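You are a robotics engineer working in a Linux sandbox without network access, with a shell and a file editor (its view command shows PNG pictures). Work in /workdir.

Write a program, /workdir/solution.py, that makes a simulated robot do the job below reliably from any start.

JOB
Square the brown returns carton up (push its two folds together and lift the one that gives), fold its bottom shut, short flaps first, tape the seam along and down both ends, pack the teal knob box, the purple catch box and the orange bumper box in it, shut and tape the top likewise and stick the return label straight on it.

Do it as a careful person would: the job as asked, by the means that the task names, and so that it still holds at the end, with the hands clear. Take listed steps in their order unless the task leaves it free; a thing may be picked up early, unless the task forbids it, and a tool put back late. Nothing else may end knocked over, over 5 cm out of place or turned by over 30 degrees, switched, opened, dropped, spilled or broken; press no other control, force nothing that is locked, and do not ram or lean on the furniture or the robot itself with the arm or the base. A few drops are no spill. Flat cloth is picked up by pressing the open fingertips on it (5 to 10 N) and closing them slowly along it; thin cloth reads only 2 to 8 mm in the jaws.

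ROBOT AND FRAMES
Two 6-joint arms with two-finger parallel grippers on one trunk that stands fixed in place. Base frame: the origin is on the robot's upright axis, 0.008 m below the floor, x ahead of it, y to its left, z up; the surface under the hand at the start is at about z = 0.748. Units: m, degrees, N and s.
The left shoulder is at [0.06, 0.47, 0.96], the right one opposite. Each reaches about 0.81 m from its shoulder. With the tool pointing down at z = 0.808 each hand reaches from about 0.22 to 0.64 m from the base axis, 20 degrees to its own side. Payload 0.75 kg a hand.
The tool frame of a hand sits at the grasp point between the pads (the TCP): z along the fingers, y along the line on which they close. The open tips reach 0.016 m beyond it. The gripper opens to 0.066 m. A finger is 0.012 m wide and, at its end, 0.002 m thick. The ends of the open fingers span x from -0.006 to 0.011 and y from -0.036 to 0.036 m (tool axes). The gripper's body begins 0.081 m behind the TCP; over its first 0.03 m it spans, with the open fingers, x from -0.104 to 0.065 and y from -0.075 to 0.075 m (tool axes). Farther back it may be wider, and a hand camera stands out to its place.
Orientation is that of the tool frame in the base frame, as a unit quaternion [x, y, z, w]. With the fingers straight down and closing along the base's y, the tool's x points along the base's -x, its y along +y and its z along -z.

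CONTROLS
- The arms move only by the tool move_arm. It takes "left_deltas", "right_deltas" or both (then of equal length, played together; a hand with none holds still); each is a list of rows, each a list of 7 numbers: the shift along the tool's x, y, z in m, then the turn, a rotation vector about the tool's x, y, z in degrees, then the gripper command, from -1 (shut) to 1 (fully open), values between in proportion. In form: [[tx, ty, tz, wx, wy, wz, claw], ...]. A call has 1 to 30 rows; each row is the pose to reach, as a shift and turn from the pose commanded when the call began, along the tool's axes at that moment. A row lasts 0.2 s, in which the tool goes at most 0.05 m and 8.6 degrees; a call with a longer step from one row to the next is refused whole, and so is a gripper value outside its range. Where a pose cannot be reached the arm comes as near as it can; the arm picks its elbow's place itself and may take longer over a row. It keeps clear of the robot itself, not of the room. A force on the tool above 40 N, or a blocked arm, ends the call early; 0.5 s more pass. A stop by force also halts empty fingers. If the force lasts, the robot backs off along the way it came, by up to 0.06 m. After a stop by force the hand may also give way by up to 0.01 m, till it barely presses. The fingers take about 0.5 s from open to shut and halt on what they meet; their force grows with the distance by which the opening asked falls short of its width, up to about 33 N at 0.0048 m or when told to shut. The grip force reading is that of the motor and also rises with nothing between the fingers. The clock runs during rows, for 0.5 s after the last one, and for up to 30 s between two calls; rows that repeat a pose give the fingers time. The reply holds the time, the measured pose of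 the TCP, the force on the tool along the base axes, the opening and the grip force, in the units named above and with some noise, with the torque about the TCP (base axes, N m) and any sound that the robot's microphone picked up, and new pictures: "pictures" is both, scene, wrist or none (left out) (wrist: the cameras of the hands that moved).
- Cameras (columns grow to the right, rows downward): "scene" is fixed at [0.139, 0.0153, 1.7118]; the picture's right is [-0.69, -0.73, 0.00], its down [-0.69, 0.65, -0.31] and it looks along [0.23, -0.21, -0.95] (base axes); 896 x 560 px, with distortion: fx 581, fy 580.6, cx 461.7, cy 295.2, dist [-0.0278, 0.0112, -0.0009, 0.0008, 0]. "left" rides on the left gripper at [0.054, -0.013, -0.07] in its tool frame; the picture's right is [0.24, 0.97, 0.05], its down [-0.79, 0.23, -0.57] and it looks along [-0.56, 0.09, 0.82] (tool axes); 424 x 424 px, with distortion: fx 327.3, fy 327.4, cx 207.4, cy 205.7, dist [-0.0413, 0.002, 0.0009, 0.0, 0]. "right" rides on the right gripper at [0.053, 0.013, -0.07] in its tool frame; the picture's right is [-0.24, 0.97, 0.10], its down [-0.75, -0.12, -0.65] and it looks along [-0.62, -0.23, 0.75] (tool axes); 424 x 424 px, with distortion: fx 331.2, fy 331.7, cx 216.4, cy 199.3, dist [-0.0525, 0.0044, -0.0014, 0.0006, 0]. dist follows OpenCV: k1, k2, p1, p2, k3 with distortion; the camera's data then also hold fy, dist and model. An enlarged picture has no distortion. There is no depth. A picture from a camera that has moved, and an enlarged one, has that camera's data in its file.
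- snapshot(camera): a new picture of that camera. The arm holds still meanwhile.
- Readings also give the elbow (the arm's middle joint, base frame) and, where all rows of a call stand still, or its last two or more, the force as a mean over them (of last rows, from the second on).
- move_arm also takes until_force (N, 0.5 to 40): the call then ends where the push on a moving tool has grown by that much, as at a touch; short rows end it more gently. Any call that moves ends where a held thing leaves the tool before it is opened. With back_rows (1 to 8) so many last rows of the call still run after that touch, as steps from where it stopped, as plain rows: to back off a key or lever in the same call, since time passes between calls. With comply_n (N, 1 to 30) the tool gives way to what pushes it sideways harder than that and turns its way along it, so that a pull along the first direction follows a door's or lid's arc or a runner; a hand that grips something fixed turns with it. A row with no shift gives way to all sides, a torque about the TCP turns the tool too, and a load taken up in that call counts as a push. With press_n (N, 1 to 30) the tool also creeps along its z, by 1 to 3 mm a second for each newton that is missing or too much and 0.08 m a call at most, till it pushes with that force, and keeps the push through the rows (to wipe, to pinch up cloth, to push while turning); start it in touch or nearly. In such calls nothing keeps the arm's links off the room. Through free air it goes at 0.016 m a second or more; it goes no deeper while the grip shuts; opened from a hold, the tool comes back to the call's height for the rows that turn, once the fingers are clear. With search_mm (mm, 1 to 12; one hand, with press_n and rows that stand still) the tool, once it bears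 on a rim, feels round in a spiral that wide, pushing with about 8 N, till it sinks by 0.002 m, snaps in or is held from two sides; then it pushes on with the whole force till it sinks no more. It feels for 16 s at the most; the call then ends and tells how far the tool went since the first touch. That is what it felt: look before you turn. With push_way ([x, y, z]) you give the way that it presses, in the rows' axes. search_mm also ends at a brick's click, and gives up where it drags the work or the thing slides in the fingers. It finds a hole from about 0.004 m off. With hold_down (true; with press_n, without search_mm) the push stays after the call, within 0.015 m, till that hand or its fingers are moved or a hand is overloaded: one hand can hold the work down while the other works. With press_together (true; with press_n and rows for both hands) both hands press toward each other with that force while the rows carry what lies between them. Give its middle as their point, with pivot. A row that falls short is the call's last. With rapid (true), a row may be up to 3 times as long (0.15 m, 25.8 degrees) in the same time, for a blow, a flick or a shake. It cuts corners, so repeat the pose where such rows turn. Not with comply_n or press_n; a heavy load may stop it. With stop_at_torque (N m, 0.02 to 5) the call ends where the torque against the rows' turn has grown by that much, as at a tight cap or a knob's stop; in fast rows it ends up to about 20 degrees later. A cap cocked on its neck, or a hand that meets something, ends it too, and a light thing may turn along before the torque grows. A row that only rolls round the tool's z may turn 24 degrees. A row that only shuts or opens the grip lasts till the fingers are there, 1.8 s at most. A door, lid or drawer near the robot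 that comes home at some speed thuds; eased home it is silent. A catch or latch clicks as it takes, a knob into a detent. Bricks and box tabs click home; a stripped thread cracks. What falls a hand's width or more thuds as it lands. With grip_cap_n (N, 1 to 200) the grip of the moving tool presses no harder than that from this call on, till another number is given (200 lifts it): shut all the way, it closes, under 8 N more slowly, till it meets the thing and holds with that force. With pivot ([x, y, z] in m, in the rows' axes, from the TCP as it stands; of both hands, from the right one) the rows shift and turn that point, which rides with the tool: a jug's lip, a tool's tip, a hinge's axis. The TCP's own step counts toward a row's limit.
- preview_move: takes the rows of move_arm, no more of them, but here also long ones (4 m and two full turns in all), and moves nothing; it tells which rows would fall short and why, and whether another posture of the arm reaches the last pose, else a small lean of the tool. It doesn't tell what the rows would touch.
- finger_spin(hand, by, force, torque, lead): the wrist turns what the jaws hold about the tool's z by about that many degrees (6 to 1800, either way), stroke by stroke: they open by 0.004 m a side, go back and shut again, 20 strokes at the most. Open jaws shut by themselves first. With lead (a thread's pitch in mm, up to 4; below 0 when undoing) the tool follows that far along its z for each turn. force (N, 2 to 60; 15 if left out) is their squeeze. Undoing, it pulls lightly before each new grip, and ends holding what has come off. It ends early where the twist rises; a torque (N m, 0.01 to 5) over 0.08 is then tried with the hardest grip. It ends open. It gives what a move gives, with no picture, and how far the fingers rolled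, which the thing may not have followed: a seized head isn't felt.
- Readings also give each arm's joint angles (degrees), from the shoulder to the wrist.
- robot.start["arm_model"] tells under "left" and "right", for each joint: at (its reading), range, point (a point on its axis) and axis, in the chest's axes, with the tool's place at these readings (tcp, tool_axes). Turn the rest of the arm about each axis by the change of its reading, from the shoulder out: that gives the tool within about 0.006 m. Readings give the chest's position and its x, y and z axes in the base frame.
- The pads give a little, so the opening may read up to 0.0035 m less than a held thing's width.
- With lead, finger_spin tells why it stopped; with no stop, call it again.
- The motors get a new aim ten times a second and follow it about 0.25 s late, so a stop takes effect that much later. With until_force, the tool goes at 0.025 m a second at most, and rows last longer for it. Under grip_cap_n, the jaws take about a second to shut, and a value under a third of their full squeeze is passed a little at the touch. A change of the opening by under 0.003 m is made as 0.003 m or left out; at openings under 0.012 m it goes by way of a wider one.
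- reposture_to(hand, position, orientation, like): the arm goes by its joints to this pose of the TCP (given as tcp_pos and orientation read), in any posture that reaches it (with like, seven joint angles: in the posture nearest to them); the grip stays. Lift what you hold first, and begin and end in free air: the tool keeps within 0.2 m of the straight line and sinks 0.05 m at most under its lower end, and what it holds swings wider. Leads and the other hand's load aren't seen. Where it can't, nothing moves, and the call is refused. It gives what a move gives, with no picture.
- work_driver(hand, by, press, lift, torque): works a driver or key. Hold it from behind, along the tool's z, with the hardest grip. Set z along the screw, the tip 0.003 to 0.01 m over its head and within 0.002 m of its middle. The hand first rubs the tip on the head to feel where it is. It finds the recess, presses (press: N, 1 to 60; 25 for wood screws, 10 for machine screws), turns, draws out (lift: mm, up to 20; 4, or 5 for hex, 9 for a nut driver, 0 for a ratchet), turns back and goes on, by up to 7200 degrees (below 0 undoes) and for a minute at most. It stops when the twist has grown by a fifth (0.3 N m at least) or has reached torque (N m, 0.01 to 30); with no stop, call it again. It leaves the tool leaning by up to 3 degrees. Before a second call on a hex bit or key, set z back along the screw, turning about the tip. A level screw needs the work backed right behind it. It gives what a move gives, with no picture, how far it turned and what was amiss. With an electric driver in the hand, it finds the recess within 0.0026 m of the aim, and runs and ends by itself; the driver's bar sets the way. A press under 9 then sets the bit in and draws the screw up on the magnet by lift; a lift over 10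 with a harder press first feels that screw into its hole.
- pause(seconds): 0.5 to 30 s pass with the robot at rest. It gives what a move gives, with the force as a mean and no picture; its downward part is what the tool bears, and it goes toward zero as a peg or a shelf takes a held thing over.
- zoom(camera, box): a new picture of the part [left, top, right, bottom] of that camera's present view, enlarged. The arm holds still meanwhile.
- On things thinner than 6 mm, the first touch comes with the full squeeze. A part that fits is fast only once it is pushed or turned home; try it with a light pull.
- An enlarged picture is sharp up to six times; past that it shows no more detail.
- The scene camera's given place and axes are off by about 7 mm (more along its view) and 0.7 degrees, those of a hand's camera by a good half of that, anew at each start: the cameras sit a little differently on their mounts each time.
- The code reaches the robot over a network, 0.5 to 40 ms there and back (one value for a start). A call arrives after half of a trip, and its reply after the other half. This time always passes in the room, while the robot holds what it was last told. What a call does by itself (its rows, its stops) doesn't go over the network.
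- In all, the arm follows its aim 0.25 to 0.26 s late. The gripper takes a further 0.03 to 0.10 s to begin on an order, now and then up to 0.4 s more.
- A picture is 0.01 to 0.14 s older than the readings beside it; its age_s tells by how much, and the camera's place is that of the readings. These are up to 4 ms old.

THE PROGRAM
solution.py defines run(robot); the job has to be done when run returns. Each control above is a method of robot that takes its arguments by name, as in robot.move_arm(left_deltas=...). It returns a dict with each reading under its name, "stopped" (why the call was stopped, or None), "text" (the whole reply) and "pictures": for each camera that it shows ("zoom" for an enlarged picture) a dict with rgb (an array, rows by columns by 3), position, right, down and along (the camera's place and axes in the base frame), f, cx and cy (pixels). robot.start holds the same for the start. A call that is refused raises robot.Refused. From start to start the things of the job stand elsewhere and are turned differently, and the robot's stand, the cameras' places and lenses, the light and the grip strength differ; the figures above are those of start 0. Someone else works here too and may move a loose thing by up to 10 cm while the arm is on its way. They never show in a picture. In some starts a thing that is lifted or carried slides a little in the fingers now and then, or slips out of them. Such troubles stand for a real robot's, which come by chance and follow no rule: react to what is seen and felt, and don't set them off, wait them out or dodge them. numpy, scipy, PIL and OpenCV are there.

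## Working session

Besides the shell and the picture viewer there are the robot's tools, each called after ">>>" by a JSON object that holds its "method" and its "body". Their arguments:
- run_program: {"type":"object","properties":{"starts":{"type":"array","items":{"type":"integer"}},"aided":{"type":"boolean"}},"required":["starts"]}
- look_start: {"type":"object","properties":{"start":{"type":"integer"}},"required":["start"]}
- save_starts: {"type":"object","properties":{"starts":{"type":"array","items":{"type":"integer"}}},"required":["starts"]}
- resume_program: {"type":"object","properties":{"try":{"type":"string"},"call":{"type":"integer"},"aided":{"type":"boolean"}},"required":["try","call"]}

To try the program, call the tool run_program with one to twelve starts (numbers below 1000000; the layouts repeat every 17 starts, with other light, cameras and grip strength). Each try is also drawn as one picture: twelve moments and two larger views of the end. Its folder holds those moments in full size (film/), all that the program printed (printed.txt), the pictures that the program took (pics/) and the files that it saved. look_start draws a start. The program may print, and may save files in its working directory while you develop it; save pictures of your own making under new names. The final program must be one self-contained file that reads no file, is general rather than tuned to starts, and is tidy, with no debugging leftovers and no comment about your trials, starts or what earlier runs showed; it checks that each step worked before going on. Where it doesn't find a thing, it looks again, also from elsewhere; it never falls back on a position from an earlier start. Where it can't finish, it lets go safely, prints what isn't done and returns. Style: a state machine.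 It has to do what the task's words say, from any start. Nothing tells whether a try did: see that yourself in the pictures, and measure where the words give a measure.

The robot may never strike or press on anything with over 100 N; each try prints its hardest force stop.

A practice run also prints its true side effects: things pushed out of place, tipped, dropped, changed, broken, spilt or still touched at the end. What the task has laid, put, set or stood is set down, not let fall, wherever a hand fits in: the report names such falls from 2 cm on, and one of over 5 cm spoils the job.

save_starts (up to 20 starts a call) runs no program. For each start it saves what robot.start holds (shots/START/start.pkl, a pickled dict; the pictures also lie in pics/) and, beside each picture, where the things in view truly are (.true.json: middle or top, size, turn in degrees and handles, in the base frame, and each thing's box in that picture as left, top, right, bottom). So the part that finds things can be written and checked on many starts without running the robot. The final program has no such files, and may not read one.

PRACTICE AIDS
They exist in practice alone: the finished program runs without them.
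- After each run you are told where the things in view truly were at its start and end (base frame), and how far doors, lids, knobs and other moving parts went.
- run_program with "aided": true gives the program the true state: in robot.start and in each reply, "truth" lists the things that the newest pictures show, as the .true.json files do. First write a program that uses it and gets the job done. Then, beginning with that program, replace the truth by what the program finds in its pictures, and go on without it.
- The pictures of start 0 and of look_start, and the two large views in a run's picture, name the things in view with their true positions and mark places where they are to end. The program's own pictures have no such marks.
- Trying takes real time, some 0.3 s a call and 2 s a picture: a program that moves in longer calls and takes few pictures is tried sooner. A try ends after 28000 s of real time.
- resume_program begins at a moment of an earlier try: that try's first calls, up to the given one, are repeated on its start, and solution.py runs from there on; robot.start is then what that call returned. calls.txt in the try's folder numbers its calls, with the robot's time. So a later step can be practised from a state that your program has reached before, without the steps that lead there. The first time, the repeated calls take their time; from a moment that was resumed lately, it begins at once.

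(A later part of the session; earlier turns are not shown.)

```bash
cd /workdir && cat src/p9_tape.py
```

```text
# ---------------------------------------------------------------- taping

GUN_WEIGHT = 4.4
GUN_GRIP = vec(-0.044, -0.017, -0.014)  # where the fingertips take the handle
GUN_HANG = GUN_GRIP - (0.003, 0, 0)  # where they hold it once it hangs
GUN_CREEP = 0.007  # how far it has slid on in them by the time it is laid down
GUN_BALLS = np.array([(x, -0.017, 0, 0.02) for x in (-0.135, -0.1, -0.065, -0.03)]
                     + [(*(GUN_ROLL + 0.028 * heading(way)), 0.032) for way in range(0, 360, 72)]
                     + [(0.11, -0.033, 0, 0.022)] + [(*(GUN_ROLLER + z * Z), 0.015) for z in (-0.016, 0.016)])
WALL = END_FACE + ROLLER_RADIUS
TAPE_DOWN = 0.055
HANDIEST_SPOT = vec(0.345, -0.165, -33)  # x, y and yaw of the carton that suit both arms' reach best

# Lifted by its handle, the gun swings in the fingers until the handle meets the hand's camera.
GUN_IN_HAND = aim(0, 51).T
HELD_GUN = Cargo(GUN, 2 * GUN_HANDLE.half[1], GUN_WEIGHT, np.c_[(GUN_BALLS[:, :3] - GUN_HANG) @ GUN_IN_HAND.T, GUN_BALLS[:, 3]],
                 -GUN_IN_HAND @ GUN_HANG, GUN_IN_HAND @ (GUN_ROLLER - GUN_HANG), GUN_IN_HAND[:, 2])

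# A stroke of the roller has stations (along, up, lean) on the way in, on the carton and on the
# way out, the force with which it bears (along, up), the rips that are heard if the tape takes
# and the spots (along, up) where the tape is then seen.
Stroke = namedtuple("Stroke", "way_in run way_out force rips spots")
UP_FAR_END = Stroke([(WALL + 0.035, -0.03, 0), (WALL + 0.02, -TAPE_DOWN, 0)],
                    [(WALL - 0.008, -TAPE_DOWN, 0), (WALL - 0.008, 0.004, 3)], [(WALL - 0.002, 0.032, 6)],
                    (-6, 0), 2, [(END_FACE + 0.001, up) for up in (-0.015, -0.035)])
FAR_SEAM = Stroke([(0.097, 0.032, 8)], [(0.097, ROLLER_RADIUS, 8), (0.025, ROLLER_RADIUS, 8)], [(0.025, 0.03, 8)],
                  (0, -9), 2, [(along, 0.004) for along in (0.1, 0.08, 0.06, 0.04, 0.02)])
NEAR_SEAM = Stroke([(0.025, 0.03, 40)], [(0.03, ROLLER_RADIUS, 40), (-0.108, ROLLER_RADIUS, 52)], [(-0.112, 0.026, 56)],
                   (0, -10.5), 5, [(-along, 0.004) for along in (0, 0.02, 0.04, 0.06, 0.08, 0.1)])
DOWN_NEAR_END = Stroke([(-WALL - 0.02, 0.022, 56), (-WALL - 0.02, -0.005, 57)], [(-WALL, -0.005, 58), (-WALL, -TAPE_DOWN, 58)],
                       [(-WALL - 0.025, -TAPE_DOWN + 0.005, 55), (-WALL - 0.025, 0.02, 48), (-WALL, 0.06, 35)],
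                       (7, 0), 1, [(-END_FACE - 0.001, up) for up in (-0.015, -0.035)])
FIRST_HALF, SECOND_HALF = [UP_FAR_END, FAR_SEAM], [NEAR_SEAM, DOWN_NEAR_END]
STROKES = FIRST_HALF + SECOND_HALF


def roller_at(carton, along, up, lean):
    """The hand's waypoint with the roller's axis at a place on the carton and the gun leaning back."""
    nose = sin(lean) * carton.along - cos(lean) * Z
    axes = np.column_stack([nose, np.cross(nose, carton.across), -carton.across]) @ GUN_IN_HAND.T
    return Waypoint(carton.top(along, 0, up) - axes @ HELD_GUN.nose, axes, SHUT, bend=1 if lean < 25 else -1)


def roller_path(carton, strokes):
    return [roller_at(carton, *station) for stroke in strokes for station in stroke.way_in + stroke.run + stroke.way_out]


def flap_holds(carton):
    """Ways for the open left fingertips to come down on both long flaps and press them shut."""
    for along, pitch in itertools.product((-0.04, -0.055, -0.07), (45, 40, 35)):
        yield [Waypoint(carton.top(along, 0, up), aim(carton.yaw - 12, pitch), claw, -press * Z) for up, claw, press in
               ((0.1, OPEN, 0), (0.045, OPEN, 0), (0.025, 0.6, 5), (0.004, 0.5, 13))]


def side_holds(carton):
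    """Ways for the back of a left finger to press on the carton's top edge; its tip would pierce the board."""
    for swing, pitch in itertools.product((52, 47, 42), (19, 22)):
        down = Waypoint(carton.top(-0.02, 0.052, 0.005), aim(carton.yaw - swing, pitch, -90), SHUT, -11 * Z - carton.along)
        yield [moved(down, 0.06 * Z + 0.02 * carton.across), moved(down, 0.01 * Z), down]


def best_left_hold(mover, carton, ways):
    return easiest(ways(carton), lambda path: mover.ease(LEFT, path, (FLAT, CARTON)))


def work_spot(bench, posture):
    """The standing carton at a place where the hands can fold and tape it."""
    mover = bench.mover

    def ease(carton):
        holds = [best_left_hold(mover, carton, ways)[1] for ways in (flap_holds, side_holds)]
        folds = [best_fold(mover, carton, side)[1] for side in (FAR_END, LEFT_SIDE)]
        mover.arms[RIGHT].cargo = HELD_GUN
        strips = [mover.ease(RIGHT, roller_path(carton, half), (CARTON, *BOXES)) for half in (FIRST_HALF, SECOND_HALF)]
        mover.arms[RIGHT].cargo = EMPTY
        return min(holds + folds + strips)

    return nearest_stand(bench, HANDIEST_SPOT, posture, lambda place: [bearing(RIGHT, place) - 80],
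                         lambda carton: [carton.footprint], ease)


def gun_path(mover, params):
    """From above the gun's handle down to the grip on it."""
    origin, axes = pose_of(params)
    grips = [Waypoint(origin + axes @ GUN_GRIP + GUN_HALF_THICKNESS * Z, aim(params[2] + twist, pitch), 0.5)
             for twist in (0, 6, -6) for pitch in (55, 62, 70, 78)]
    return easiest(([moved(grip, 0.1 * Z), moved(grip, 0.04 * Z), grip] for grip in grips),
                   lambda path: mover.ease(RIGHT, path, (GUN, TABLE, CARTON)))[0]


def grip_gun(bench):
    mover = bench.mover
    mover.go(0.07, 2, **bench.approach(GUN, lambda: {RIGHT: gun_path(mover, bench.things[GUN].params)}))
    mover.grip(RIGHT, SHUT, 4, grip_cap_n=200)


def lay_gun(bench, params):
    mover = bench.mover
    mover.arms[RIGHT].cargo = EMPTY
    path = gun_path(mover, slid(params, -GUN_CREEP * heading(params[2])))
    mover.arms[RIGHT].cargo = HELD_GUN
    lowering = [moved(path[-1], up * Z)._replace(claw=SHUT) for up in (0.06, 0.01, 0)]
    mover.travel(right=lowering)
    mover.go(0.07, 2, right=lowering)
    mover.arms[RIGHT].cargo, bench.things[GUN].params = EMPTY, params
    bench.note(GUN)
    mover.grip(RIGHT, path[-1].claw)
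    mover.go(right=path[::-1])


def roll(bench, stroke):
    """Runs the roller through a stroke; returns how often the tape was heard coming off.

    On an end wall it bears hard enough once the gun twists in the jaws and prises them a little apart.
    """
    mover, carton = bench.mover, bench.things[CARTON]
    force = stroke.force[0] * carton.along + stroke.force[1] * Z
    way_in, run, way_out = ([roller_at(carton, *station) for station in part] for part in stroke[:3])
    mover.sounds.clear()
    mover.go(0.06, 0, right=way_in)
    prised = mover.opening(RIGHT) + 0.0012
    mover.go(0.06, 0, right=run[:1])
    if force[2]:
        off = mover.bear(RIGHT, force, lambda: -0.003 - mover.error(RIGHT)[2])
    else:
        off = mover.bear(RIGHT, force, lambda: 5 * (prised - mover.opening(RIGHT)))
    TRACE(mover, bench, True, carton.top())
    require(off[2] > -0.02, "the roller has missed the carton")
    mover.go(0.015, 1, right=[moved(waypoint, off)._replace(force=force) for waypoint in run])
    TRACE(mover, bench, True, carton.top())
    mover.check_hold(RIGHT)
    mover.go(0.06, 0, right=way_out)
    return mover.sounds.count("rip")


def tape_seam(bench, strokes):
    """Makes the strokes while the left hand holds the carton, and strikes each one off their list."""
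    mover = bench.mover
    mover.travel(right=roller_path(bench.things[CARTON], strokes[:1]))
    ways = flap_holds if strokes[0] in FIRST_HALF else side_holds
    hold = bench.approach(CARTON, lambda: {LEFT: best_left_hold(mover, bench.things[CARTON], ways)[0]})[LEFT]
    mover.go(0.05, 2, left=hold)
    require(mover.error(LEFT)[2] < 0.008, "the long flaps do not go down")
    bench.rivals = [bench.things[CARTON]]
    bench.note(CARTON, bench.things[CARTON].with_flaps(LONG_FLAPS, 90))
    bench.glance(CARTON, [])
    for stroke in strokes.copy():
        if stroke is NEAR_SEAM and ways is flap_holds:
            lifted, hold = moved(hold[-1], 0.04 * Z), best_left_hold(mover, bench.things[CARTON], side_holds)[0]
            mover.go(0.08, left=[lifted, *hold])
            mover.change_wrist(RIGHT, roller_path(bench.things[CARTON], SECOND_HALF))
        rips = roll(bench, stroke)
        LOG("rips", rips)
        if rips < stroke.rips:
            mover.go(0.06, 0, right=roller_path(bench.things[CARTON], [stroke])[:1])
            bench.glance(CARTON, [])
            rips += roll(bench, stroke)
            LOG("rips", rips)
        carton = bench.things[CARTON]
        if stroke is FAR_SEAM and not carton.taped:
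            require(rips >= stroke.rips, "the tape has not taken")
            bench.note(CARTON, Carton(carton.posture, carton.params, taped=True))
        strokes.pop(0)
    mover.go(0.08, left=hold[::-1])
    bench.rivals = []


def tape_seen(carton, view, along, up):
    """Whether a view shows the carton more orange at a spot on the seam's line than to its sides."""
    spot = carton.top(along, 0, up)
    points = spot + np.multiply.outer([(-0.013, -0.006, 0.006, 0.013), (-0.055, -0.043, 0.043, 0.055)], carton.across)
    seen = view.sees(points, carton.slabs)
    if not seen.any(1).all() or unit(view.place - spot) @ (Z if up > 0 else np.sign(along) * carton.along) < 0.3:
        return False
    tone = np.log(sample(view.rgb, view.project(points)) + 10.0)
    tape, board = (np.median(tints[shown]) for tints, shown in zip(tone[..., 0] - tone[..., 2], seen))
    SPOT(round(tape - board, 2))
    return tape - board > 0.25


def missing_strokes(bench):
    """Looks at the seam and at both ends; returns the strokes from the first to the last that has left no tape."""
    views = []
    for aside in (0, -20, 20):
        carton = bench.things[CARTON]
        for hand, end, swing in ((RIGHT, 1, -55), (LEFT, -1, 15)):
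            bench.watch(carton.top(end * END_FACE), [hand], swing + aside, end * carton.along)
        carton = bench.look(CARTON)
        views += bench.views
        bare = [index for index, stroke in enumerate(STROKES) for spot in stroke.spots
                if not any(tape_seen(carton, view, *spot) for view in views)]
        LOG("bare", bare, SPOT())
        if not bare:
            return []
    return STROKES[bare[0]:bare[-1] + 1]
```

```bash
cd /workdir && ./S 081 && for k in 10 13 7 15 3 5; do echo == $k; grep -E "spot|edge" runs/081_start$k/log.txt | head -6; done
```

```text
start10: MakRo28 OpeUp46 Squ60 SetIn77 SetIn92 SetIn106 FolSh106 [151 fold_short Setback('a short flap has sprung back] SetIn162 FolSh162 FolLo187 [222 fold_long Setback('a long flap has sprung back] FolLo233 TakGu249 Tap256 [257 travel: place is beyond the left arm's reach] Tap265 [266 "] Tap274 [275 "] Tap283 [284 "] Tap292 [293 "] Wit298 Don307 562s
start13: MakRo28 OpeUp46 Squ66 SetIn83 SetIn98 SetIn112 FolSh112 FolLo157 [193 fold_long Setback('a long flap has sprung back] FolLo204 TakGu220 Tap227 RetGu279 CheTa286 [302 check_tape Setback('some tape is missing] CheTa313 TakGu313 Tap320 RetGu335 CheTa342 [357 "] CheTa368 TakGu368 Tap375 RetGu399 CheTa406 [421 "] CheTa432 TakGu432 Tap439 RetGu463 CheTa470 [485 "] CheTa496 TakGu496 Tap503 RetGu527 CheTa534 [549 "] Wit556 Don557 968s
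start15: MakRo28 OpeUp43 Squ67 SetIn84 SetIn133 FolSh133 FolLo178 TakGu205 Tap212 RetGu267 CheTa274 [290 check_tape Setback('some tape is missing] CheTa301 TakGu301 Tap308 RetGu341 CheTa348 TurOv354 [368 go: move is beyond the left arm's reach] [392 find_carton: carton was not found] [403 "] [414 "] [425 "] Wit432 Don433 836s
start3: MakRo28 OpeUp44 Squ58 SetIn75 SetIn90 FolSh90 FolLo135 [170 fold_long Setback('a long flap has sprung back] SetIn181 [185 best_pinch<<lambda><approach<carry_by_flap<set_in_place TypeError('cannot u] 
start5: MakRo28 OpeUp44 [66 pop_open: finger has slipped over its fold] MakRo79 OpeUp84 Squ110 SetIn127 [134 go: move was stopped: stopped in row 5 (left hand): the held thing left the] SetIn146 SetIn173 SetIn187 FolSh187 FolLo240 TakGu267 Tap274 RetGu318 CheTa325 [341 check_tape Setback('some tape is missing] CheTa352 TakGu352 Tap359 RetGu376 CheTa383 [399 "] CheTa410 TakGu410 Tap417 RetGu434 CheTa441 [457 "] CheTa468 TakGu468 Tap475 RetGu492 CheTa499 [515 "] CheTa526 TakGu526 Tap533 RetGu550 CheTa557 [573 "] Wit580 Don581 1076s
start7: MakRo28 OpeUp55 Squ75 SetIn92 [98 check_hold: carton is not in the fingers] [110 find_carton: carton was not found] [121 "] [132 "] [143 "] Wit150 Don151 283s
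== 10
[28 47] edge 0.328
[77 174] spot (0.435 -0.185 -43) 0.518
[77 174] spot (0.435 -0.185 -80) 0.61
[77 174] spot (0.465 -0.185 -55) 0.61
[92 223] spot (0.435 -0.185 -43) 0.61
[92 223] spot (0.465 -0.185 -55) 0.61
== 13
[28 44] edge 0.292
[83 176] spot (0.405 -0.170 -39) 0.61
[83 176] spot (0.405 -0.230 -50) 0.61
[83 176] spot (0.465 -0.185 -55) 0.61
[98 215] spot (0.405 -0.170 -39) 0.61
[98 215] spot (0.465 -0.185 -55) 0.61
== 7
[28 45] edge 0.308
[92 193] spot (0.420 -0.170 -40) 0.61
[92 193] spot (0.420 -0.140 -50) 0.61
[92 193] spot (0.465 -0.185 -55) 0.61
== 15
[28 44] edge 0.201
[84 173] spot (0.330 -0.200 -35) 0.61
[84 173] spot (0.330 -0.200 -35) 0.381
[84 173] spot (0.375 -0.200 -80) 0.369
[354 721] spot (0.375 -0.200 -80) 0.492
== 3
[28 45] edge 0.192
[75 168] spot (0.345 -0.165 -33) 0.61
[75 168] spot (0.345 -0.165 -33) 0.61
[75 168] spot (0.375 -0.200 -80) 0.61
[181 356] spot (0.345 -0.170 -50) 0.61
[181 356] spot (0.375 -0.200 -80) 0.61
== 5
[28 45] edge 0.252
[127 238] spot (0.360 -0.230 -41) 0.61
[127 238] spot (0.360 -0.230 -41) 0.61
[127 238] spot (0.375 -0.275 -80) 0.53
[146 276] spot (0.360 -0.245 -50) 0.61
[146 276] spot (0.375 -0.275 -80) 0.53
```

```bash
cd /workdir && cat sim.py dry.py dry.sh && cat src/harness.py
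```

```text
# offline kinematic stand-in: sim.bench(k) gives a Bench for layout k whose looks change nothing
exec(open('/workdir/off.py').read())
def DUMP(*a,**k): pass
def TRACE(*a,**k): pass
def SAVE(*a): pass
class Fake:
    Refused=type('Refused',(Exception,),{})
    def __init__(s):
        s.q={h:vec(-20*MIRROR[h][0],-35,125,0,80,0) for h in HANDS}; s.pose={h:forward(h,s.q[h]) for h in HANDS}; s.pose={h:(p-0.016*R[:,2],R) for h,(p,R) in s.pose.items()}; s.w={h:0.066 for h in HANDS}; s.t=0; s.warn=[]; s.mover=None; s.q3=180
        s.start=dict(s.read(),pictures=pickle.load(open('/workdir/shots/0/start.pkl','rb'))['pictures'])
    def read(s):
        r={'text':'','stopped':None,'heard':'rip, rip, rip, rip, rip'}
        for h,(p,R) in s.pose.items(): r.update({h+'_tcp_pos':p,h+'_orientation':Rotation.from_matrix(R).as_quat(),h+'_gripper_width':s.w[h],h+'_joint angles':np.insert(s.q[h]*MIRROR[h],2,0)})
        return r
    def reposture_to(s,**k): return s.read()
    def pause(s,seconds): s.t+=seconds; return s.read()
    def move_arm(s,**k):
        for h in HANDS:
            p0,R0=s.pose[h]
            for row in k.get(h+'_deltas',[]):
                n=len(k[h+'_deltas']); p,R=p0+R0@row[:3],R0@to_matrix(row[3:6]); pp,RR=s.pose[h]
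                if np.linalg.norm(p-pp)>0.05 or angle_between(R,RR)>8.6: s.warn.append(f'ROW {h} {np.linalg.norm(p-pp):.3f} {angle_between(R,RR):.1f}')
                s.pose[h]=p,R; s.w[h]=0.033*(row[6]+1); q=s.q[h]=nearest(inverse(h,p+0.016*R[:,2],R),s.q[h]); s.warn+=['LIMIT']*int(abs(q[3:]).max()>175.3 and 'LIMIT' not in s.warn); s.q3=min(s.q3,q[2])
        s.t+=0.5+0.2*n; g=s.mover.clearance(LEFT,s.mover.arms[LEFT].q,ignore=s.mover.obstacles)
        if g<0.005: s.warn.append(f'ARMS {g:.3f}')
        return s.read()
EDGE={0:.2,1:.28,2:.22,3:.19,4:.196,5:.252,6:.184,7:.308,9:.19,10:.328,12:.256,15:.224}
def bench(k):
    L=pickle.load(open(f'/workdir/cache/lay{k}.pkl','rb')); r=Fake(); m=r.mover=Mover(r)
    for h in HANDS: m.anchor(h)
    b=Bench(m); g=globals(); g['table_height']=lambda P:L[FLAT][3]; g['table_edge']=lambda *a:L.get('edge') or EDGE[k]
    def find(t,*a):
        if t.params is None: t.params=L[t.name]
        return True
    Mover.holding=lambda *a:True; Thing.find=find; Carton.sighted=lambda c,*a,**k:(c,1); Mover.error=lambda *a:NOUGHT
    Eyes.wrist=Eyes.scene=Eyes.calibrate=lambda *a:None
    b.survey(); return b
LAYS=[k for k in range(17) if os.path.exists(f'/workdir/cache/lay{k}.pkl')]
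def why(m,h,path,ignore=()):
    q=m.arms[h].postures(path); C,r=m.arms[h].balls(q,max(w.claw for w in path))
    G={n:min(((distance_to(s,C)-r).min(),np.unravel_index((distance_to(s,C)-r).argmin(),C.shape[:2])) for s in S) for n,S in m.obstacles.items() if n not in ignore}; n=min(G,key=G.get)
    M=np.minimum(q-JOINT_LOW,JOINT_HIGH-q); i,j=np.unravel_index(M.argmin(),M.shape)
    return f"{h[0]}: q3 {q[:,2].min():.0f} q{j+1}={q[i,j]:.0f}@{i} {n[:5]} {G[n][0]*1000:.0f}@{G[n][1][0]}b{G[n][1][1]}"+(' WIND' if abs(np.diff(q,axis=0)).max(initial=0)>120 else '')
Mover.closing_in=lambda m:0
def plot(b,extra=(),title=''):
    im=np.full((330,600,3),255,np.uint8); px=lambda p:np.c_[(0.45-np.array(p)[...,1])*500,(0.8-np.array(p)[...,0])*500].astype(np.int32)
    def poly(s,c):
        P=s.centre+np.array(list(itertools.product((-1,1),repeat=3)))*s.half@s.axes.T; cv2.polylines(im,[cv2.convexHull(px(P))],True,c,1,cv2.LINE_AA)
    for n,S in b.mover.obstacles.items():
        for s in S: poly(s,{TEAL:(160,160,0),PURPLE:(200,0,160),ORANGE:(0,130,255),'unknown':(200,200,200),GUN:(0,0,200)}.get(n,(0,0,0)))
    for s in extra: poly(s,(0,180,0))
    cv2.polylines(im,[px(b.own_area[:,0])],True,(255,120,120),1); cv2.polylines(im,[px([(b.edge,-1),(b.edge,1)])],False,(0,80,120),1); cv2.putText(im,title,(5,20),0,0.6,(0,0,0)); return im
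def state(path):
    import io
    class U(pickle.Unpickler):
        def persistent_load(s,k):
            if k[0]=='robot': return None
            if k[0]=='g': return globals()[k[1]]
            if k[0]=='img': return np.zeros(k[1],np.uint8)
            t=things_of_the_job()[k[1]]; t.params=k[2]; return t
    return U(open(path,'rb')).load()[2]
def tape_seen(*a): return True
def sighted_label(b,up,droop):
    x,y,z=label_hold(b.things[CARTON],up).place; return vec(x,y,b.things[CARTON].yaw,z,droop)
# dry.py k0 step [STOP]: kinematic dry run of the whole job
exec(open('/workdir/sim.py').read())
import traceback
S={}; W={}; IM=[]
def SPOT(*a): pass
def LOG(*a):
    if a[0]=='spot' and S.get(c:=sys._getframe(2).f_code.co_name)!=str(a): S[c]=str(a); print('    spot',sys._getframe(2).f_code.co_name[:4],a[1][:3],round(a[2],1))
    elif a[0]=='shift': print('    shift',a[1][:4],a[2][:3],round(a[3],1),a[4][0])
    elif a[0]=='reach': print('   ',*a)
    elif a[0]=='drag' and a[1].any(): print('   ',*a)
def sighted_grip(b,g): return g
_go=Mover.go
def go(m,speed=0.12,hold=1,**P):
    for h,p in P.items():
        ig=(FLAT,TABLE,CARTON,'unknown')+{'TAKE_GUN':(GUN,),'RETURN_GUN':(GUN,),'TAKE_LABEL':(LABEL,),'PACK':BOXES,'MAKE_ROOM':BOXES,'SET_IN_PLACE':BOXES}.get(state.name,())
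        e=m.ease(h,p,ig)
        if e<W.get(h,(0.25,))[0]: W[h]=(e,why(m,h,p,ig))
    _go(m,speed,hold,**P)
Mover.go=go
for k in (eval(sys.argv[1]) if len(sys.argv)>1 else LAYS):
    b=bench(k); job=Job.__new__(Job); job.__init__(Fake()); job.mover,job.bench=b.mover,b; r=b.mover.robot; state=State.MAKE_ROOM; print('LAYOUT',k); W.clear(); t0=time.time(); n=0
    try:
        while state!=State.DONE:
            t=time.time(); new=getattr(job,state.name.lower())()
            r.warn+=[w[1] for w in W.values()]; W.clear()
            if r.warn or time.time()-t>15: print('   ',state.name,r.warn,round(time.time()-t)); r.warn=[]
            state=new; n+=1; assert n<40
    except Exception as e: print('    FAIL',state.name,r.warn,' < '.join(f.name+':'+str(f.lineno) for f in traceback.extract_tb(e.__traceback__)[:0:-1]),repr(e))
    IM.append(plot(b,title=f'{k} {state.name}'))
    cv2.imwrite(f'v/lay{k}.png',IM[-1])
    print('    robot s',round(r.t),'cpu',round(time.time()-t0))
#!/bin/bash
cd /workdir; export OMP_NUM_THREADS=1 OPENBLAS_NUM_THREADS=1; L=${1:-LAYS}
python3 dry.py "$L[0::2]" > /tmp/o0 2>&1 & python3 dry.py "$L[1::2]" > /tmp/o1 2>&1; wait; cat /tmp/o0 /tmp/o1 | cut -c1-260


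# ======== DEV HARNESS
import pickle, time, json, traceback, base64, zlib, io
np.set_printoptions(precision=3, suppress=True, linewidth=220)
_log = open('log.txt', 'w'); _T = {'t': 0, 'n': 0, 'truth': {}, 'views': 0, 'w0': time.time()}
def LOG(*a):
    _log.write(f"[{_T['n']} {_T['t']:.0f}] " + ' '.join(f'{x:.3g}' if isinstance(x, (float, np.floating)) else '(' + ' '.join(f'{v:.3f}' if abs(v) < 2 and v else f'{v:.0f}' for v in x.ravel()) + ')' if isinstance(x, np.ndarray) else str(x) for x in a) + (TELL(a) if a[0] in ('carton', 'find', 'T') else '') + '\n'); _log.flush()
def TELL(a):
    T = _T['truth']; o = []
    if a[0] == 'find':
        t = T.get({FLAT: 'c', GUN: 'red tape gun'}.get(a[1], a[1]))
        return f" | {t['centre']} {t['yaw']}" if t else ''
    for k, t in T.items():
        if 'now' in t and k[:2] == 'c ' and abs(t['now']) > 1.5 and 'back wall' not in k and 'right wall' not in k: o.append(''.join(w[0] for w in k.split()[1:3]).upper() + f"={t['now']:.0f}")
        elif k == 'c': o.append(f"{t['centre']} y{t['yaw']} t{t['tilt']}")
    return ' | ' + ' '.join(sorted(o)) if o else ''
def TRACE(mover, bench, shot=False, at=None):
    e = [((mover.true_pose(h)[0] - mover.arms[h].pose[0]) * 1000).round() + 0.0 for h in HANDS]
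    if shot: bench.eyes.scene((mover.true_pose(LEFT)[0] + mover.true_pose(RIGHT)[0]) / 2 if at is None else at, 0.25)
    g, c, o = _T['truth'].get('red tape gun'), _T['truth'].get('c'), []
    if shot and g and c and mover.arms[RIGHT].cargo.name == GUN:
        k = bench.things[CARTON]; yaw = k.yaw + wrap(c['yaw'] - k.yaw, 180); al, ac = heading(yaw), heading(yaw + 90)
        mid = c['centre'] + ac * 0.0768 * np.sign((k.centre - c['centre']) @ ac) + 0.0525 * Z
        u = unit(vec(*g['centre']) - g['handles'][0]); v = unit(np.cross(u, ac)); rol = g['centre'] + 0.1295 * u - 0.0755 * v - mid
        p, ax = mover.true_pose(RIGHT); nom = (p + ax @ HELD_GUN.nose - k.top()) @ k.axes; tr = vec(rol @ al, rol @ ac, rol[2])
        o = ['ROL', str((tr * 1000).round().astype(int).tolist()).replace(' ', ''), 'd', str(((tr - nom) * 1000).round().astype(int).tolist()).replace(' ', ''), f"lean{math.degrees(math.atan2(u @ al, -u[2])) - 10.4:.0f} t{g['tilt']} w{mover.opening(RIGHT) * 1000:.1f}"]
    LOG('T' if shot else 't', *[str(x.astype(int).tolist()).replace(' ','') for x in e], *o)
class Spy:
    def __init__(s, r):
        s._r = r; s.Refused = r.Refused; s.start = r.start; s.note(r.start)
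    def note(s, r):
        _T['t'] = r.get('time_s', _T['t'])
        if r.get('truth'): _T['truth'] = {**_T['truth'], **{t['name'].replace('brown returns carton', 'c').strip(): t for t in r['truth']}}
        if 'left_tcp_pos' in r:
            with open('readings.txt', 'a') as f: f.write(json.dumps([_T['n']] + [r.get(h + k) for h in HANDS for k in ('_tcp_pos', '_force', '_gripper_width')], default=list) + '\n')
        ex = {k: v for k, v in r.items() if not k.startswith(('left_', 'right_', 'chest')) and 'allow' not in k and 'taken' not in k and 'times;' not in k and k not in ('text', 'pictures', 'truth', 'time_s', 'arm_model', 'stops so far') and v is not None}
        if ex: LOG('  !!', ex)
        return r
    def __getattr__(s, name):
        def call(**k):
            _T['n'] += 1
            if name in ('move_arm', 'pause'): _T['truth'] = {}
            return s.note(getattr(s._r, name)(**k))
        return call
def DUMP(tag, views, **extra):
    out = []
    for v in views:
        d = dict(v.__dict__); d['fields'] = {}; d['rgb'] = cv2.imencode('.png', v.rgb)[1]; out.append(d)
    if 'others' in extra: extra['others'] = [tuple(s) for s in extra['others']]
    pickle.dump((out, extra), open(f"look_{_T['n']:03d}_{tag}.pkl", 'wb'))
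_view = Eyes.view
def _view2(s, *a):
    v = _view(s, *a); v.truth = _T['truth']; return v
Eyes.view = _view2
class _P(pickle.Pickler):
    def persistent_id(s, o):
        if isinstance(o, Spy): return ('robot',)
        if o is EMPTY: return ('g', 'EMPTY')
        if isinstance(o, type) and globals().get(o.__name__) is o: return ('g', o.__name__)
        if isinstance(o, Thing): return ('thing', o.name, o.params)
        if isinstance(o, np.ndarray) and o.dtype == np.uint8: return ('img', o.shape)
class _U(pickle.Unpickler):
    def persistent_load(s, k):
        if k[0] == 'robot': return s.robot
        if k[0] == 'g': return globals()[k[1]]
        if k[0] == 'img': return np.zeros(k[1], np.uint8)
        t = things_of_the_job()[k[1]]; t.params = k[2]; return t
def SAVE(tag, obj):
    with open(f"state_{_T['n']:03d}.pkl", 'wb') as f: _P(f).dump((_T['n'], tag, obj))
    LOG('==== STATE', tag)
def RESTORE(robot):
    u = _U(io.BytesIO(zlib.decompress(base64.b64decode(STATE)))); u.robot = robot; _T['n'], tag, obj = u.load(); return tag, obj
_S = []
def SPOT(*a):
    if a: return _S.append(float(a[0]))
    o = _S.copy(); _S.clear(); return o
_play = Mover.play
def _play2(s, steps, *a, **k):
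    _play(s, steps, *a, **k)
    if 'left_moment' in s.reading:
        with open('kp.txt', 'a') as f:
            for h in steps:
                p, ax = s.arms[h].sent; qr = s.read_joints(h)
                f.write(json.dumps([h, nearest(inverse(h, p + TIPS_PAST_TCP * ax[:, 2], ax), qr), qr, s.reading[h + '_force'], s.reading[h + '_moment'], _T['n']], default=list) + '\n')
Mover.play = _play2
```

```bash
cd /workdir && W=170 ./F 13 83 302 | grep -v "find " | head -120
```

```text
83 carton (.417 -.134 -98 .737 93 0 0 0 0) .354 | LW=93 [.418 -.133 .74] y-98 t0
83 == SET_IN_PLACE
83 spot (.405 -.170 -39) .61
83 spot (.405 -.230 -50) .61
83 spot (.465 -.185 -55) .61
87 carton (.417 -.133 -98 .737 93 0 0 0 0) .349 | LW=93 [.418 -.133 .74] y-98 t0
98 carton (.403 -.228 -50 .737 89 -.648 .937 -.604 .726) .356 | LW=89 [.343 -.276 .864] y-50
98 == SET_IN_PLACE
98 spot (.405 -.170 -39) .61
98 spot (.465 -.185 -55) .61
102 carton (.403 -.227 -50 .737 89 -.563 1.072 -.335 1.579) .366 | LW=89 [.343 -.276 .864] y-50
112 carton (.408 -.171 -39 .737 89 1.546 1.237 -1.344 .761) .342 | LW=89 [.358 -.229 .864] y-38
112 == SET_IN_PLACE
112 == FOLD_SHORT
116 carton (.408 -.171 -39 .737 89 .327 3 -1.625 -.309) .351 | LW=89 [.358 -.229 .864] y-38
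118 T [0,2,-1] [1,0,-1] | LW=89 [.358 -.229 .864] y-38
120 T [0,2,-1] [0,-2,1] | LW=90 RB=30 [.357 -.23 .864] y-38
122 T [0,2,-1] [-4,3,-3] | LW=90 RB=98 [.359 -.229 .864] y-38
124 T [0,2,-1] [-1,0,2] | LW=90 RB=50 [.36 -.23 .864] y-38
127 carton (.408 -.170 -38 .737 90 50 1.990 -.108 -.502) .328 | LW=90 RB=50 [.36 -.23 .864] y-38
131 T [0,2,-1] [0,0,0] | LW=88 RB=163 [.355 -.226 .864] y-38
136 carton (.415 -.173 -39 .737 89 100 3 -1.506 -3) .296 | LW=87 RB=103 [.363 -.23 .864] y-39
138 T [0,2,-1] [0,1,0] | LW=87 RB=103 [.363 -.23 .864] y-39
140 T [0,2,-1] [-3,3,4] | LB=24 LW=88 RB=94 [.365 -.232 .864] y-39
142 T [0,2,-1] [6,-3,5] | BT=2 LB=91 LW=88 RB=94 [.366 -.229 .864] y-39
144 T [0,2,-1] [0,1,9] | LB=46 LW=88 RB=94 [.364 -.228 .864] y-39
147 carton (.416 -.170 -39 .737 86 98 .715 47 2) .303 | LB=46 LW=88 RB=94 [.364 -.228 .864] y-39
151 T [0,2,-1] [2,8,13] | BT=2 LB=156 LW=90 RB=94 [.373 -.229 .864] y-38
157 carton (.416 -.169 -38 .737 90 96 .405 92 .074) .34 | LB=91 LW=90 RB=94 [.369 -.229 .864] y-38
157 == FOLD_LONG
161 carton (.416 -.168 -38 .737 90 96 .923 87 .200) .354 | LB=91 LW=90 RB=94 [.369 -.229 .864] y-38
163 T [2,1,0] [-3,-4,-1] | BB=2 LB=91 LW=90 RB=94 [.368 -.229 .864] y-38
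165 T [2,1,0] [-1,-1,10] | BB=8 LB=91 LW=88 RB=94 [.352 -.252 .864] y-35
167 T [2,1,0] [0,-1,4] | BB=11 LB=91 LW=88 RB=94 [.295 -.31 .864] y-41
169 T [2,1,0] [1,-1,8] | BB=11 LB=91 LW=88 RB=94 [.295 -.31 .864] y-41
173 carton (.348 -.254 -41 .737 88 97 49 90 -.371) .268 | BB=11 LB=91 LW=88 RB=94 [.295 -.31 .864] y-41
177 carton (.348 -.254 -41 .737 88 96 43 88 -.248) .309 | BB=11 LB=91 LW=88 RB=94 [.295 -.31 .864] y-41
181 carton (.348 -.255 -41 .737 88 97 33 91 -.729) .279 | BB=11 LB=91 LW=88 RB=94 [.295 -.31 .864] y-41
183 T [2,1,0] [0,0,0] | BB=11 LB=91 LW=88 RB=94 [.295 -.31 .864] y-41
185 T [2,1,0] [1,1,3] | BB=11 BT=6 FB=25 FT=-3 LB=91 LW=88 RB=94 [.301 -.302 .864] y-41
187 T [2,1,0] [2,3,5] | BB=11 FB=89 FT=4 LB=91 LW=88 RB=94 [.296 -.309 .864] y-41
189 T [2,1,0] [0,1,6] | BB=11 FB=45 LB=91 LW=87 RB=94 [.296 -.307 .864] y-41
193 carton (.349 -.251 -41 .737 87 96 10 90 46) .313 | BB=11 FB=45 LB=91 LW=87 RB=94 [.296 -.307 .864] y-41
193 FAIL fold_long ('a long flap has sprung back')
194 T | BB=11 FB=45 LB=91 LW=87 RB=94 [.296 -.307 .864] y-41
194 == RECOVER
204 carton (.350 -.251 -41 .737 87 97 11 91 45) .322 | BB=11 FB=45 LB=91 LW=87 RB=94 [.296 -.307 .864] y-41
204 == FOLD_LONG
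208 carton (.349 -.251 -41 .737 87 99 11 92 45) .253 | BB=11 FB=45 LB=91 LW=87 RB=94 [.296 -.307 .864] y-41
210 T [-1,0,-2] [-1,0,-4] | BB=23 BT=7 FB=45 LB=91 LW=87 RB=94 [.304 -.298 .869] y-41 t92
212 T [-1,0,-2] [-2,-2,1] | BB=38 FB=45 FT=4 LB=91 LW=87 RB=94 [.295 -.308 .864] y-41
214 T [-1,0,-2] [1,1,3] | BB=90 BT=6 FB=45 LB=91 LW=87 RB=94 [.3 -.302 .864] y-41
216 T [-1,0,-2] [-2,1,1] | BB=46 BT=2 FB=45 LB=91 LW=87 RB=94 [.299 -.304 .864] y-41
220 carton (.353 -.250 -41 .737 87 97 47 92 47) .358 | BB=46 FB=45 LB=91 LW=87 RB=94 [.299 -.304 .864] y-41
220 == TAKE_GUN
227 == TAPE
232 carton (.352 -.248 -41 .737 86 95 47 92 46) .295 | BB=46 FB=45 LB=91 LW=87 RB=94 [.299 -.304 .864] y-41
234 carton (.348 -.247 -41 .737 87 95 88 92 91) .369 | BB=90 FB=90 LB=91 LW=88 RB=94 [.296 -.304 .865] y-41 t89
237   bear .0045
238   bear .003
239 T [-12,-2,3] [-6,3,0] ROL [128,9,-56] d [27,12,-2] lean3 w22.4 | BB=90 FB=88 LB=91 LW=88 RB=94 [.284 -.3 .866] y-41 t87
240  'rip'}
241 T [-14,-3,3] [-8,8,-4] ROL [124,12,0] d [31,14,-1] lean5 w22.4 | BB=90 FB=87 LB=91 LW=88 RB=94 [.282 -.3 .866] y-41 t86
242 rips 1
244 carton (.345 -.246 -41 .737 87 95 87 92 89) .331 | BB=90 FB=90 LB=91 LW=88 RB=94 [.294 -.303 .865] y-41 t89
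245  'snap'}
247   bear .003
248 T [-10,-1,2] [-7,2,-3] ROL [130,7,-60] d [24,12,-3] lean4 t91 w22.4 | BB=90 FB=89 LB=91 LW=88 RB=94 [.287 -.301 .865] y-41 t87
250 T [-14,-3,2] [-8,9,-4] ROL [125,9,-2] d [31,12,-4] lean6 w22.8 | BB=90 FB=88 LB=91 LW=88 RB=94 [.283 -.3 .866] y-41 t86
251 rips 1
253  'rip'}
254   bear -.00343
255   bear .000302
256 T [-1,2,3] [-1,0,-3] ROL [95,4,12] d [-1,7,0] lean9 t91 w21.8 | BB=90 FB=90 FT=2 LB=97 LW=88 RB=94 [.298 -.306 .864] y-41
257  'rip rip rip rip'}
258 T [-1,2,3] [0,-4,-3] ROL [32,2,12] d [-1,7,-1] lean11 t91 w21.8 | BB=90 FB=90 FT=2 LB=97 LW=88 RB=94 [.298 -.306 .864] y-41
259 rips 5
266   bear .00077
267 T [0,0,-2] [-1,2,-4] ROL [29,6,12] d [2,5,3] lean42 w21.8 | BB=90 FB=90 LB=92 LW=88 RB=94 [.298 -.306 .864] y-41 t90
268  'rip rip rip'}
269  'rip rip rip rip'}
270 T [0,0,-2] [-5,3,-6] ROL [-130,4,-6] d [-4,3,-2] lean47 t92 w21.8 | BB=90 FB=90 LB=92 LW=88 RB=94 [.298 -.306 .864] y-41
271 rips 7
274  'rip'}
274   bear .003
275 T [0,0,-2] [7,-10,4] ROL [-124,-6,-8] d [-14,3,-11] lean55 t91 w22.4 | BB=90 FB=90 LB=92 LW=88 RB=94 [.298 -.306 .864] y-41
276  'rip rip'}
277 T [0,0,-2] [8,-10,5] ROL [-123,-5,-57] d [-15,3,-13] lean55 t91 w22.4 | BB=90 FB=90 LB=92 LW=88 RB=94 [.298 -.306 .864] y-41
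278  'snap'}
278 rips 3
279 == RETURN_GUN
286 == CHECK_TAPE
292 carton (.351 -.249 -41 .737 87 95 87 92 89) .341 | BB=90 FB=90 LB=91 LW=88 RB=94 [.299 -.306 .864] y-41
292 bare [0] [.02 1.87 1.16 1.15 1.12 1.08 1.11 1.07 1.08 1.07 1.16 1.16 1.17 1.39 1.32]
297 carton (.351 -.249 -41 .737 88 95 87 92 89) .34 | BB=90 FB=90 LB=91 LW=88 RB=94 [.299 -.306 .864] y-41
297 bare [0] [.02 .01 1.87 1.16 1.13 1.12 1.08 1.1 1.07 1.08 1.07 1.16 1.17 1.16 1.39 1.33]
302 carton (.351 -.249 -41 .737 88 95 87 92 89) .336 | BB=90 FB=90 LB=91 LW=88 RB=94 [.299 -.306 .864] y-41
302 bare [0] [.02 - .02 1.87 1.16 1.13 1.12 1.08 1.1 1.07 1.08 1.08 1.16 1.16 1.16 1.39 1.32]
302 FAIL check_tape ('some tape is missing')
```

```bash
cd /workdir && ./P 081_start13 3 420 290 291 292 295 296 297
```

```text
(no output)
```

View /workdir/v/a.jpg

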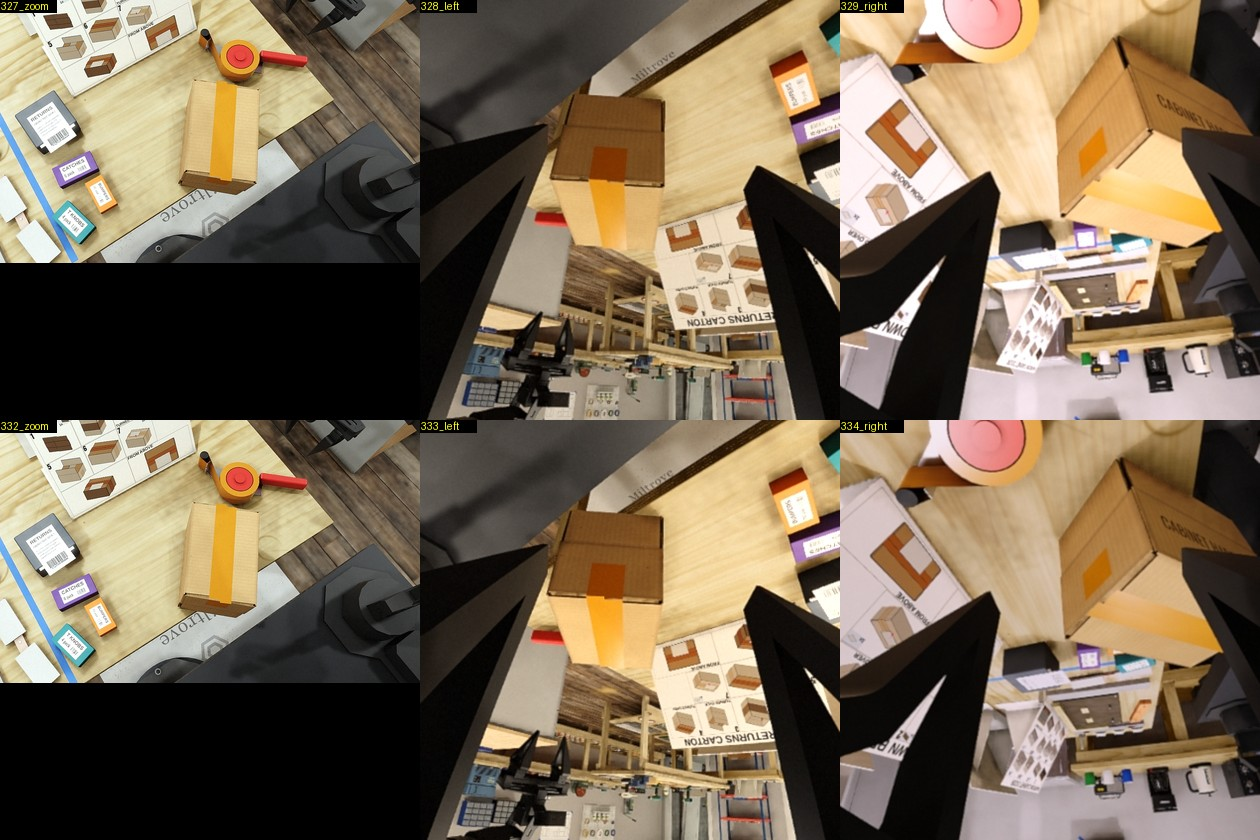

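```bash
cd /workdir && W=150 ./F 7 90 111 | grep -v "find " | head -40; W=130 ./F 10 106 257 | grep -v "find " | head -100
```

```text
92 carton (.416 -.080 -72 .738 93 0 0 0 0) .421 | LW=93 [.421 -.081 .738] y-72 t0
92 == SET_IN_PLACE
92 spot (.420 -.170 -40) .61
92 spot (.420 -.140 -50) .61
92 spot (.465 -.185 -55) .61
96 carton (.417 -.080 -72 .738 93 0 0 0 0) .421 | LW=93 [.421 -.081 .738] y-72 t0
98 FAIL check_hold<lift<carry_by_flap<set_in_place ('the carton is not in the fingers')
99 T | BB=-6 LW=93 [.423 -.081 .739] y-72 t1
99 == RECOVER
110 carton (.418 -.216 -93 .738 17 0 0 0 0) .0882 | LW=88 RB=2 [.347 .065 .771] y-124 t15
110 carton (.314 .012 -64 .738 95 50 -6 78 -2) .0796 | LW=88 RB=2 [.347 .065 .771] y-124 t15
110 FAIL find_carton<recover ('the carton was not found')
111 T | LW=88 RB=2 [.347 .065 .771] y-124 t15
111 == RECOVER

106 carton (.435 -.188 -43 .745 85 .069 .513 .016 1.585) .395 | LW=86 [.377 -.238 .873] y-43
106 == SET_IN_PLACE
106 == FOLD_SHORT
110 carton (.436 -.188 -43 .745 86 .591 1.739 .016 3) .357 | LW=86 [.377 -.238 .873] y-43
112 T [0,-1,-2] [0,2,0] | LW=86 [.376 -.238 .873] y-43
114 T [0,-1,-2] [-2,-1,3] | FT=2 LW=89 RB=28 [.375 -.239 .873] y-43
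116 T [0,-1,-2] [-2,3,5] | LW=88 RB=92 [.382 -.241 .873] y-42
118 T [0,-1,-2] [1,0,5] | LW=88 RB=48 [.382 -.242 .873] y-42
121 carton (.437 -.188 -42 .745 88 48 -.039 .016 -.012) .272 | LW=88 RB=48 [.382 -.242 .873] y-42
125 T [0,0,-2] [0,0,0] | LW=88 RB=165 [.378 -.239 .873] y-42
130 carton (.444 -.192 -43 .745 87 94 -.922 .096 .543) .296 | LW=87 RB=104 [.386 -.243 .873] y-43
132 T [0,0,-2] [-1,-1,0] | LW=87 RB=104 [.386 -.243 .873] y-43
134 T [0,0,-2] [0,-1,2] | LW=88 RB=94 [.387 -.244 .873] y-43
136 T [0,0,-2] [1,0,3] | LW=88 RB=94 [.387 -.244 .873] y-43
138 T [0,0,-2] [0,0,13] | LW=88 RB=94 [.387 -.244 .873] y-43
141 carton (.446 -.193 -43 .745 89 93 -1.188 50 -.256) .275 | LW=88 RB=94 [.387 -.244 .873] y-43
145 T [0,0,-2] [2,12,27] | BT=4 LB=14 LW=88 RB=94 [.384 -.241 .878] y-46
151 carton (.446 -.199 -47 .745 88 95 -.234 11 -.144) .307 | FT=2 LB=10 LW=87 RB=94 [.384 -.247 .873] y-47
151 FAIL fold_short ('a short flap has sprung back')
152 T | FT=2 LB=10 LW=87 RB=94 [.384 -.247 .873] y-47
152 == RECOVER
162 carton (.445 -.199 -47 .745 87 95 -.800 9 .528) .334 | FT=2 LB=10 LW=87 RB=94 [.384 -.247 .873] y-47
162 == SET_IN_PLACE
162 == FOLD_SHORT
166 carton (.444 -.199 -47 .745 87 95 -1.506 10 -.738) .298 | FT=2 LB=10 LW=87 RB=94 [.384 -.247 .873] y-47
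168 T [0,0,-2] [0,-1,-4] | BT=2 LB=24 LW=87 RB=94 [.378 -.241 .879] y-47
170 T [0,0,-2] [-2,1,1] | FT=3 LB=37 LW=87 RB=94 [.383 -.248 .873] y-47
172 T [0,0,-2] [1,-3,-3] | FT=2 LB=99 LW=87 RB=94 [.382 -.247 .873] y-47
174 T [0,0,-2] [-1,1,0] | LB=51 LW=87 RB=94 [.382 -.247 .873] y-47
177 carton (.444 -.198 -47 .745 88 94 -1.212 51 -.459) .269 | LB=51 LW=87 RB=94 [.382 -.247 .873] y-47
181 T [0,0,-2] [-2,4,1] | LB=166 LW=91 RB=94 [.393 -.252 .873] y-45
187 carton (.442 -.190 -44 .745 90 95 -.775 95 .152) .343 | LB=96 LW=90 RB=94 [.387 -.245 .873] y-44
187 == FOLD_LONG
191 carton (.441 -.191 -44 .745 89 93 -1.101 93 2) .335 | LB=96 LW=90 RB=94 [.387 -.245 .873] y-44
193 T [0,-1,0] [-6,-5,-10] | BB=6 LB=96 LW=90 RB=94 [.385 -.247 .873] y-44
195 T [0,-1,0] [-3,-4,-10] | BB=2 LB=96 LW=90 RB=94 [.351 -.282 .873] y-43
197 T [0,-1,0] [-3,-1,-5] | BB=13 BT=3 LB=96 LW=88 RB=94 [.303 -.321 .873] y-45
199 T [0,-1,0] [0,-1,-2] | BB=13 BT=3 LB=96 LW=88 RB=94 [.303 -.321 .873] y-45
202 carton (.360 -.270 -45 .745 87 95 49 96 1.347) .276 | BB=13 BT=3 LB=96 LW=88 RB=94 [.303 -.321 .873] y-45
206 carton (.361 -.270 -46 .745 89 94 60 93 .162) .316 | BB=13 BT=3 LB=96 LW=88 RB=94 [.303 -.321 .873] y-45
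210 carton (.362 -.269 -45 .745 88 94 56 94 .342) .314 | BB=13 LB=96 LW=88 RB=94 [.303 -.321 .873] y-45
212 T [0,-1,0] [-3,3,0] | BB=13 LB=96 LW=88 RB=94 [.302 -.32 .873] y-45 t89
214 T [0,-1,0] [-2,3,1] | BB=13 BT=4 FB=31 LB=96 LW=88 RB=94 [.303 -.32 .873] y-45
216 T [0,-1,0] [0,2,4] | BB=13 BT=3 FB=90 FT=4 LB=96 LW=88 RB=94 [.301 -.323 .873] y-45
218 T [0,-1,0] [-1,-1,1] | BB=13 BT=3 FB=46 FT=2 LB=96 LW=87 RB=94 [.301 -.324 .873] y-44
222 carton (.360 -.272 -44 .745 88 95 12 95 48) .349 | BB=13 FB=46 FT=2 LB=96 LW=87 RB=94 [.301 -.324 .873] y-44
222 FAIL fold_long ('a long flap has sprung back')
223 T | BB=13 FB=46 FT=2 LB=96 LW=87 RB=94 [.301 -.324 .873] y-44
223 == RECOVER
233 carton (.360 -.271 -44 .745 88 94 13 95 43) .369 | BB=13 FB=46 FT=2 LB=96 LW=87 RB=94 [.301 -.324 .873] y-44
233 == FOLD_LONG
237 carton (.361 -.272 -44 .745 88 95 13 97 42) .329 | BB=13 BT=3 FB=46 LB=96 LW=87 RB=94 [.301 -.324 .873] y-44
239 T [0,0,-1] [0,-3,-8] | BB=30 BT=11 FB=46 LB=96 LW=87 RB=94 [.312 -.312 .878] y-44 t92
241 T [0,0,-2] [0,-3,-1] | BB=42 BT=5 FB=46 FT=3 LB=96 LW=87 RB=94 [.303 -.322 .873] y-44
243 T [0,0,-2] [3,-1,4] | BB=90 BT=8 FB=46 LB=96 LW=87 RB=94 [.306 -.319 .873] y-44
245 T [0,0,-2] [0,0,-2] | BB=47 BT=5 FB=46 LB=96 LW=87 RB=94 [.305 -.321 .873] y-44
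249 carton (.363 -.268 -44 .745 88 95 48 96 48) .365 | BB=47 BT=5 FB=46 LB=96 LW=87 RB=94 [.305 -.321 .873] y-44
249 == TAKE_GUN
256 == TAPE
257 reach left (-74 50 33 20 46 -25)
257 FAIL travel<approach<tape_seam<tape ("a place is beyond the left arm's reach")
```

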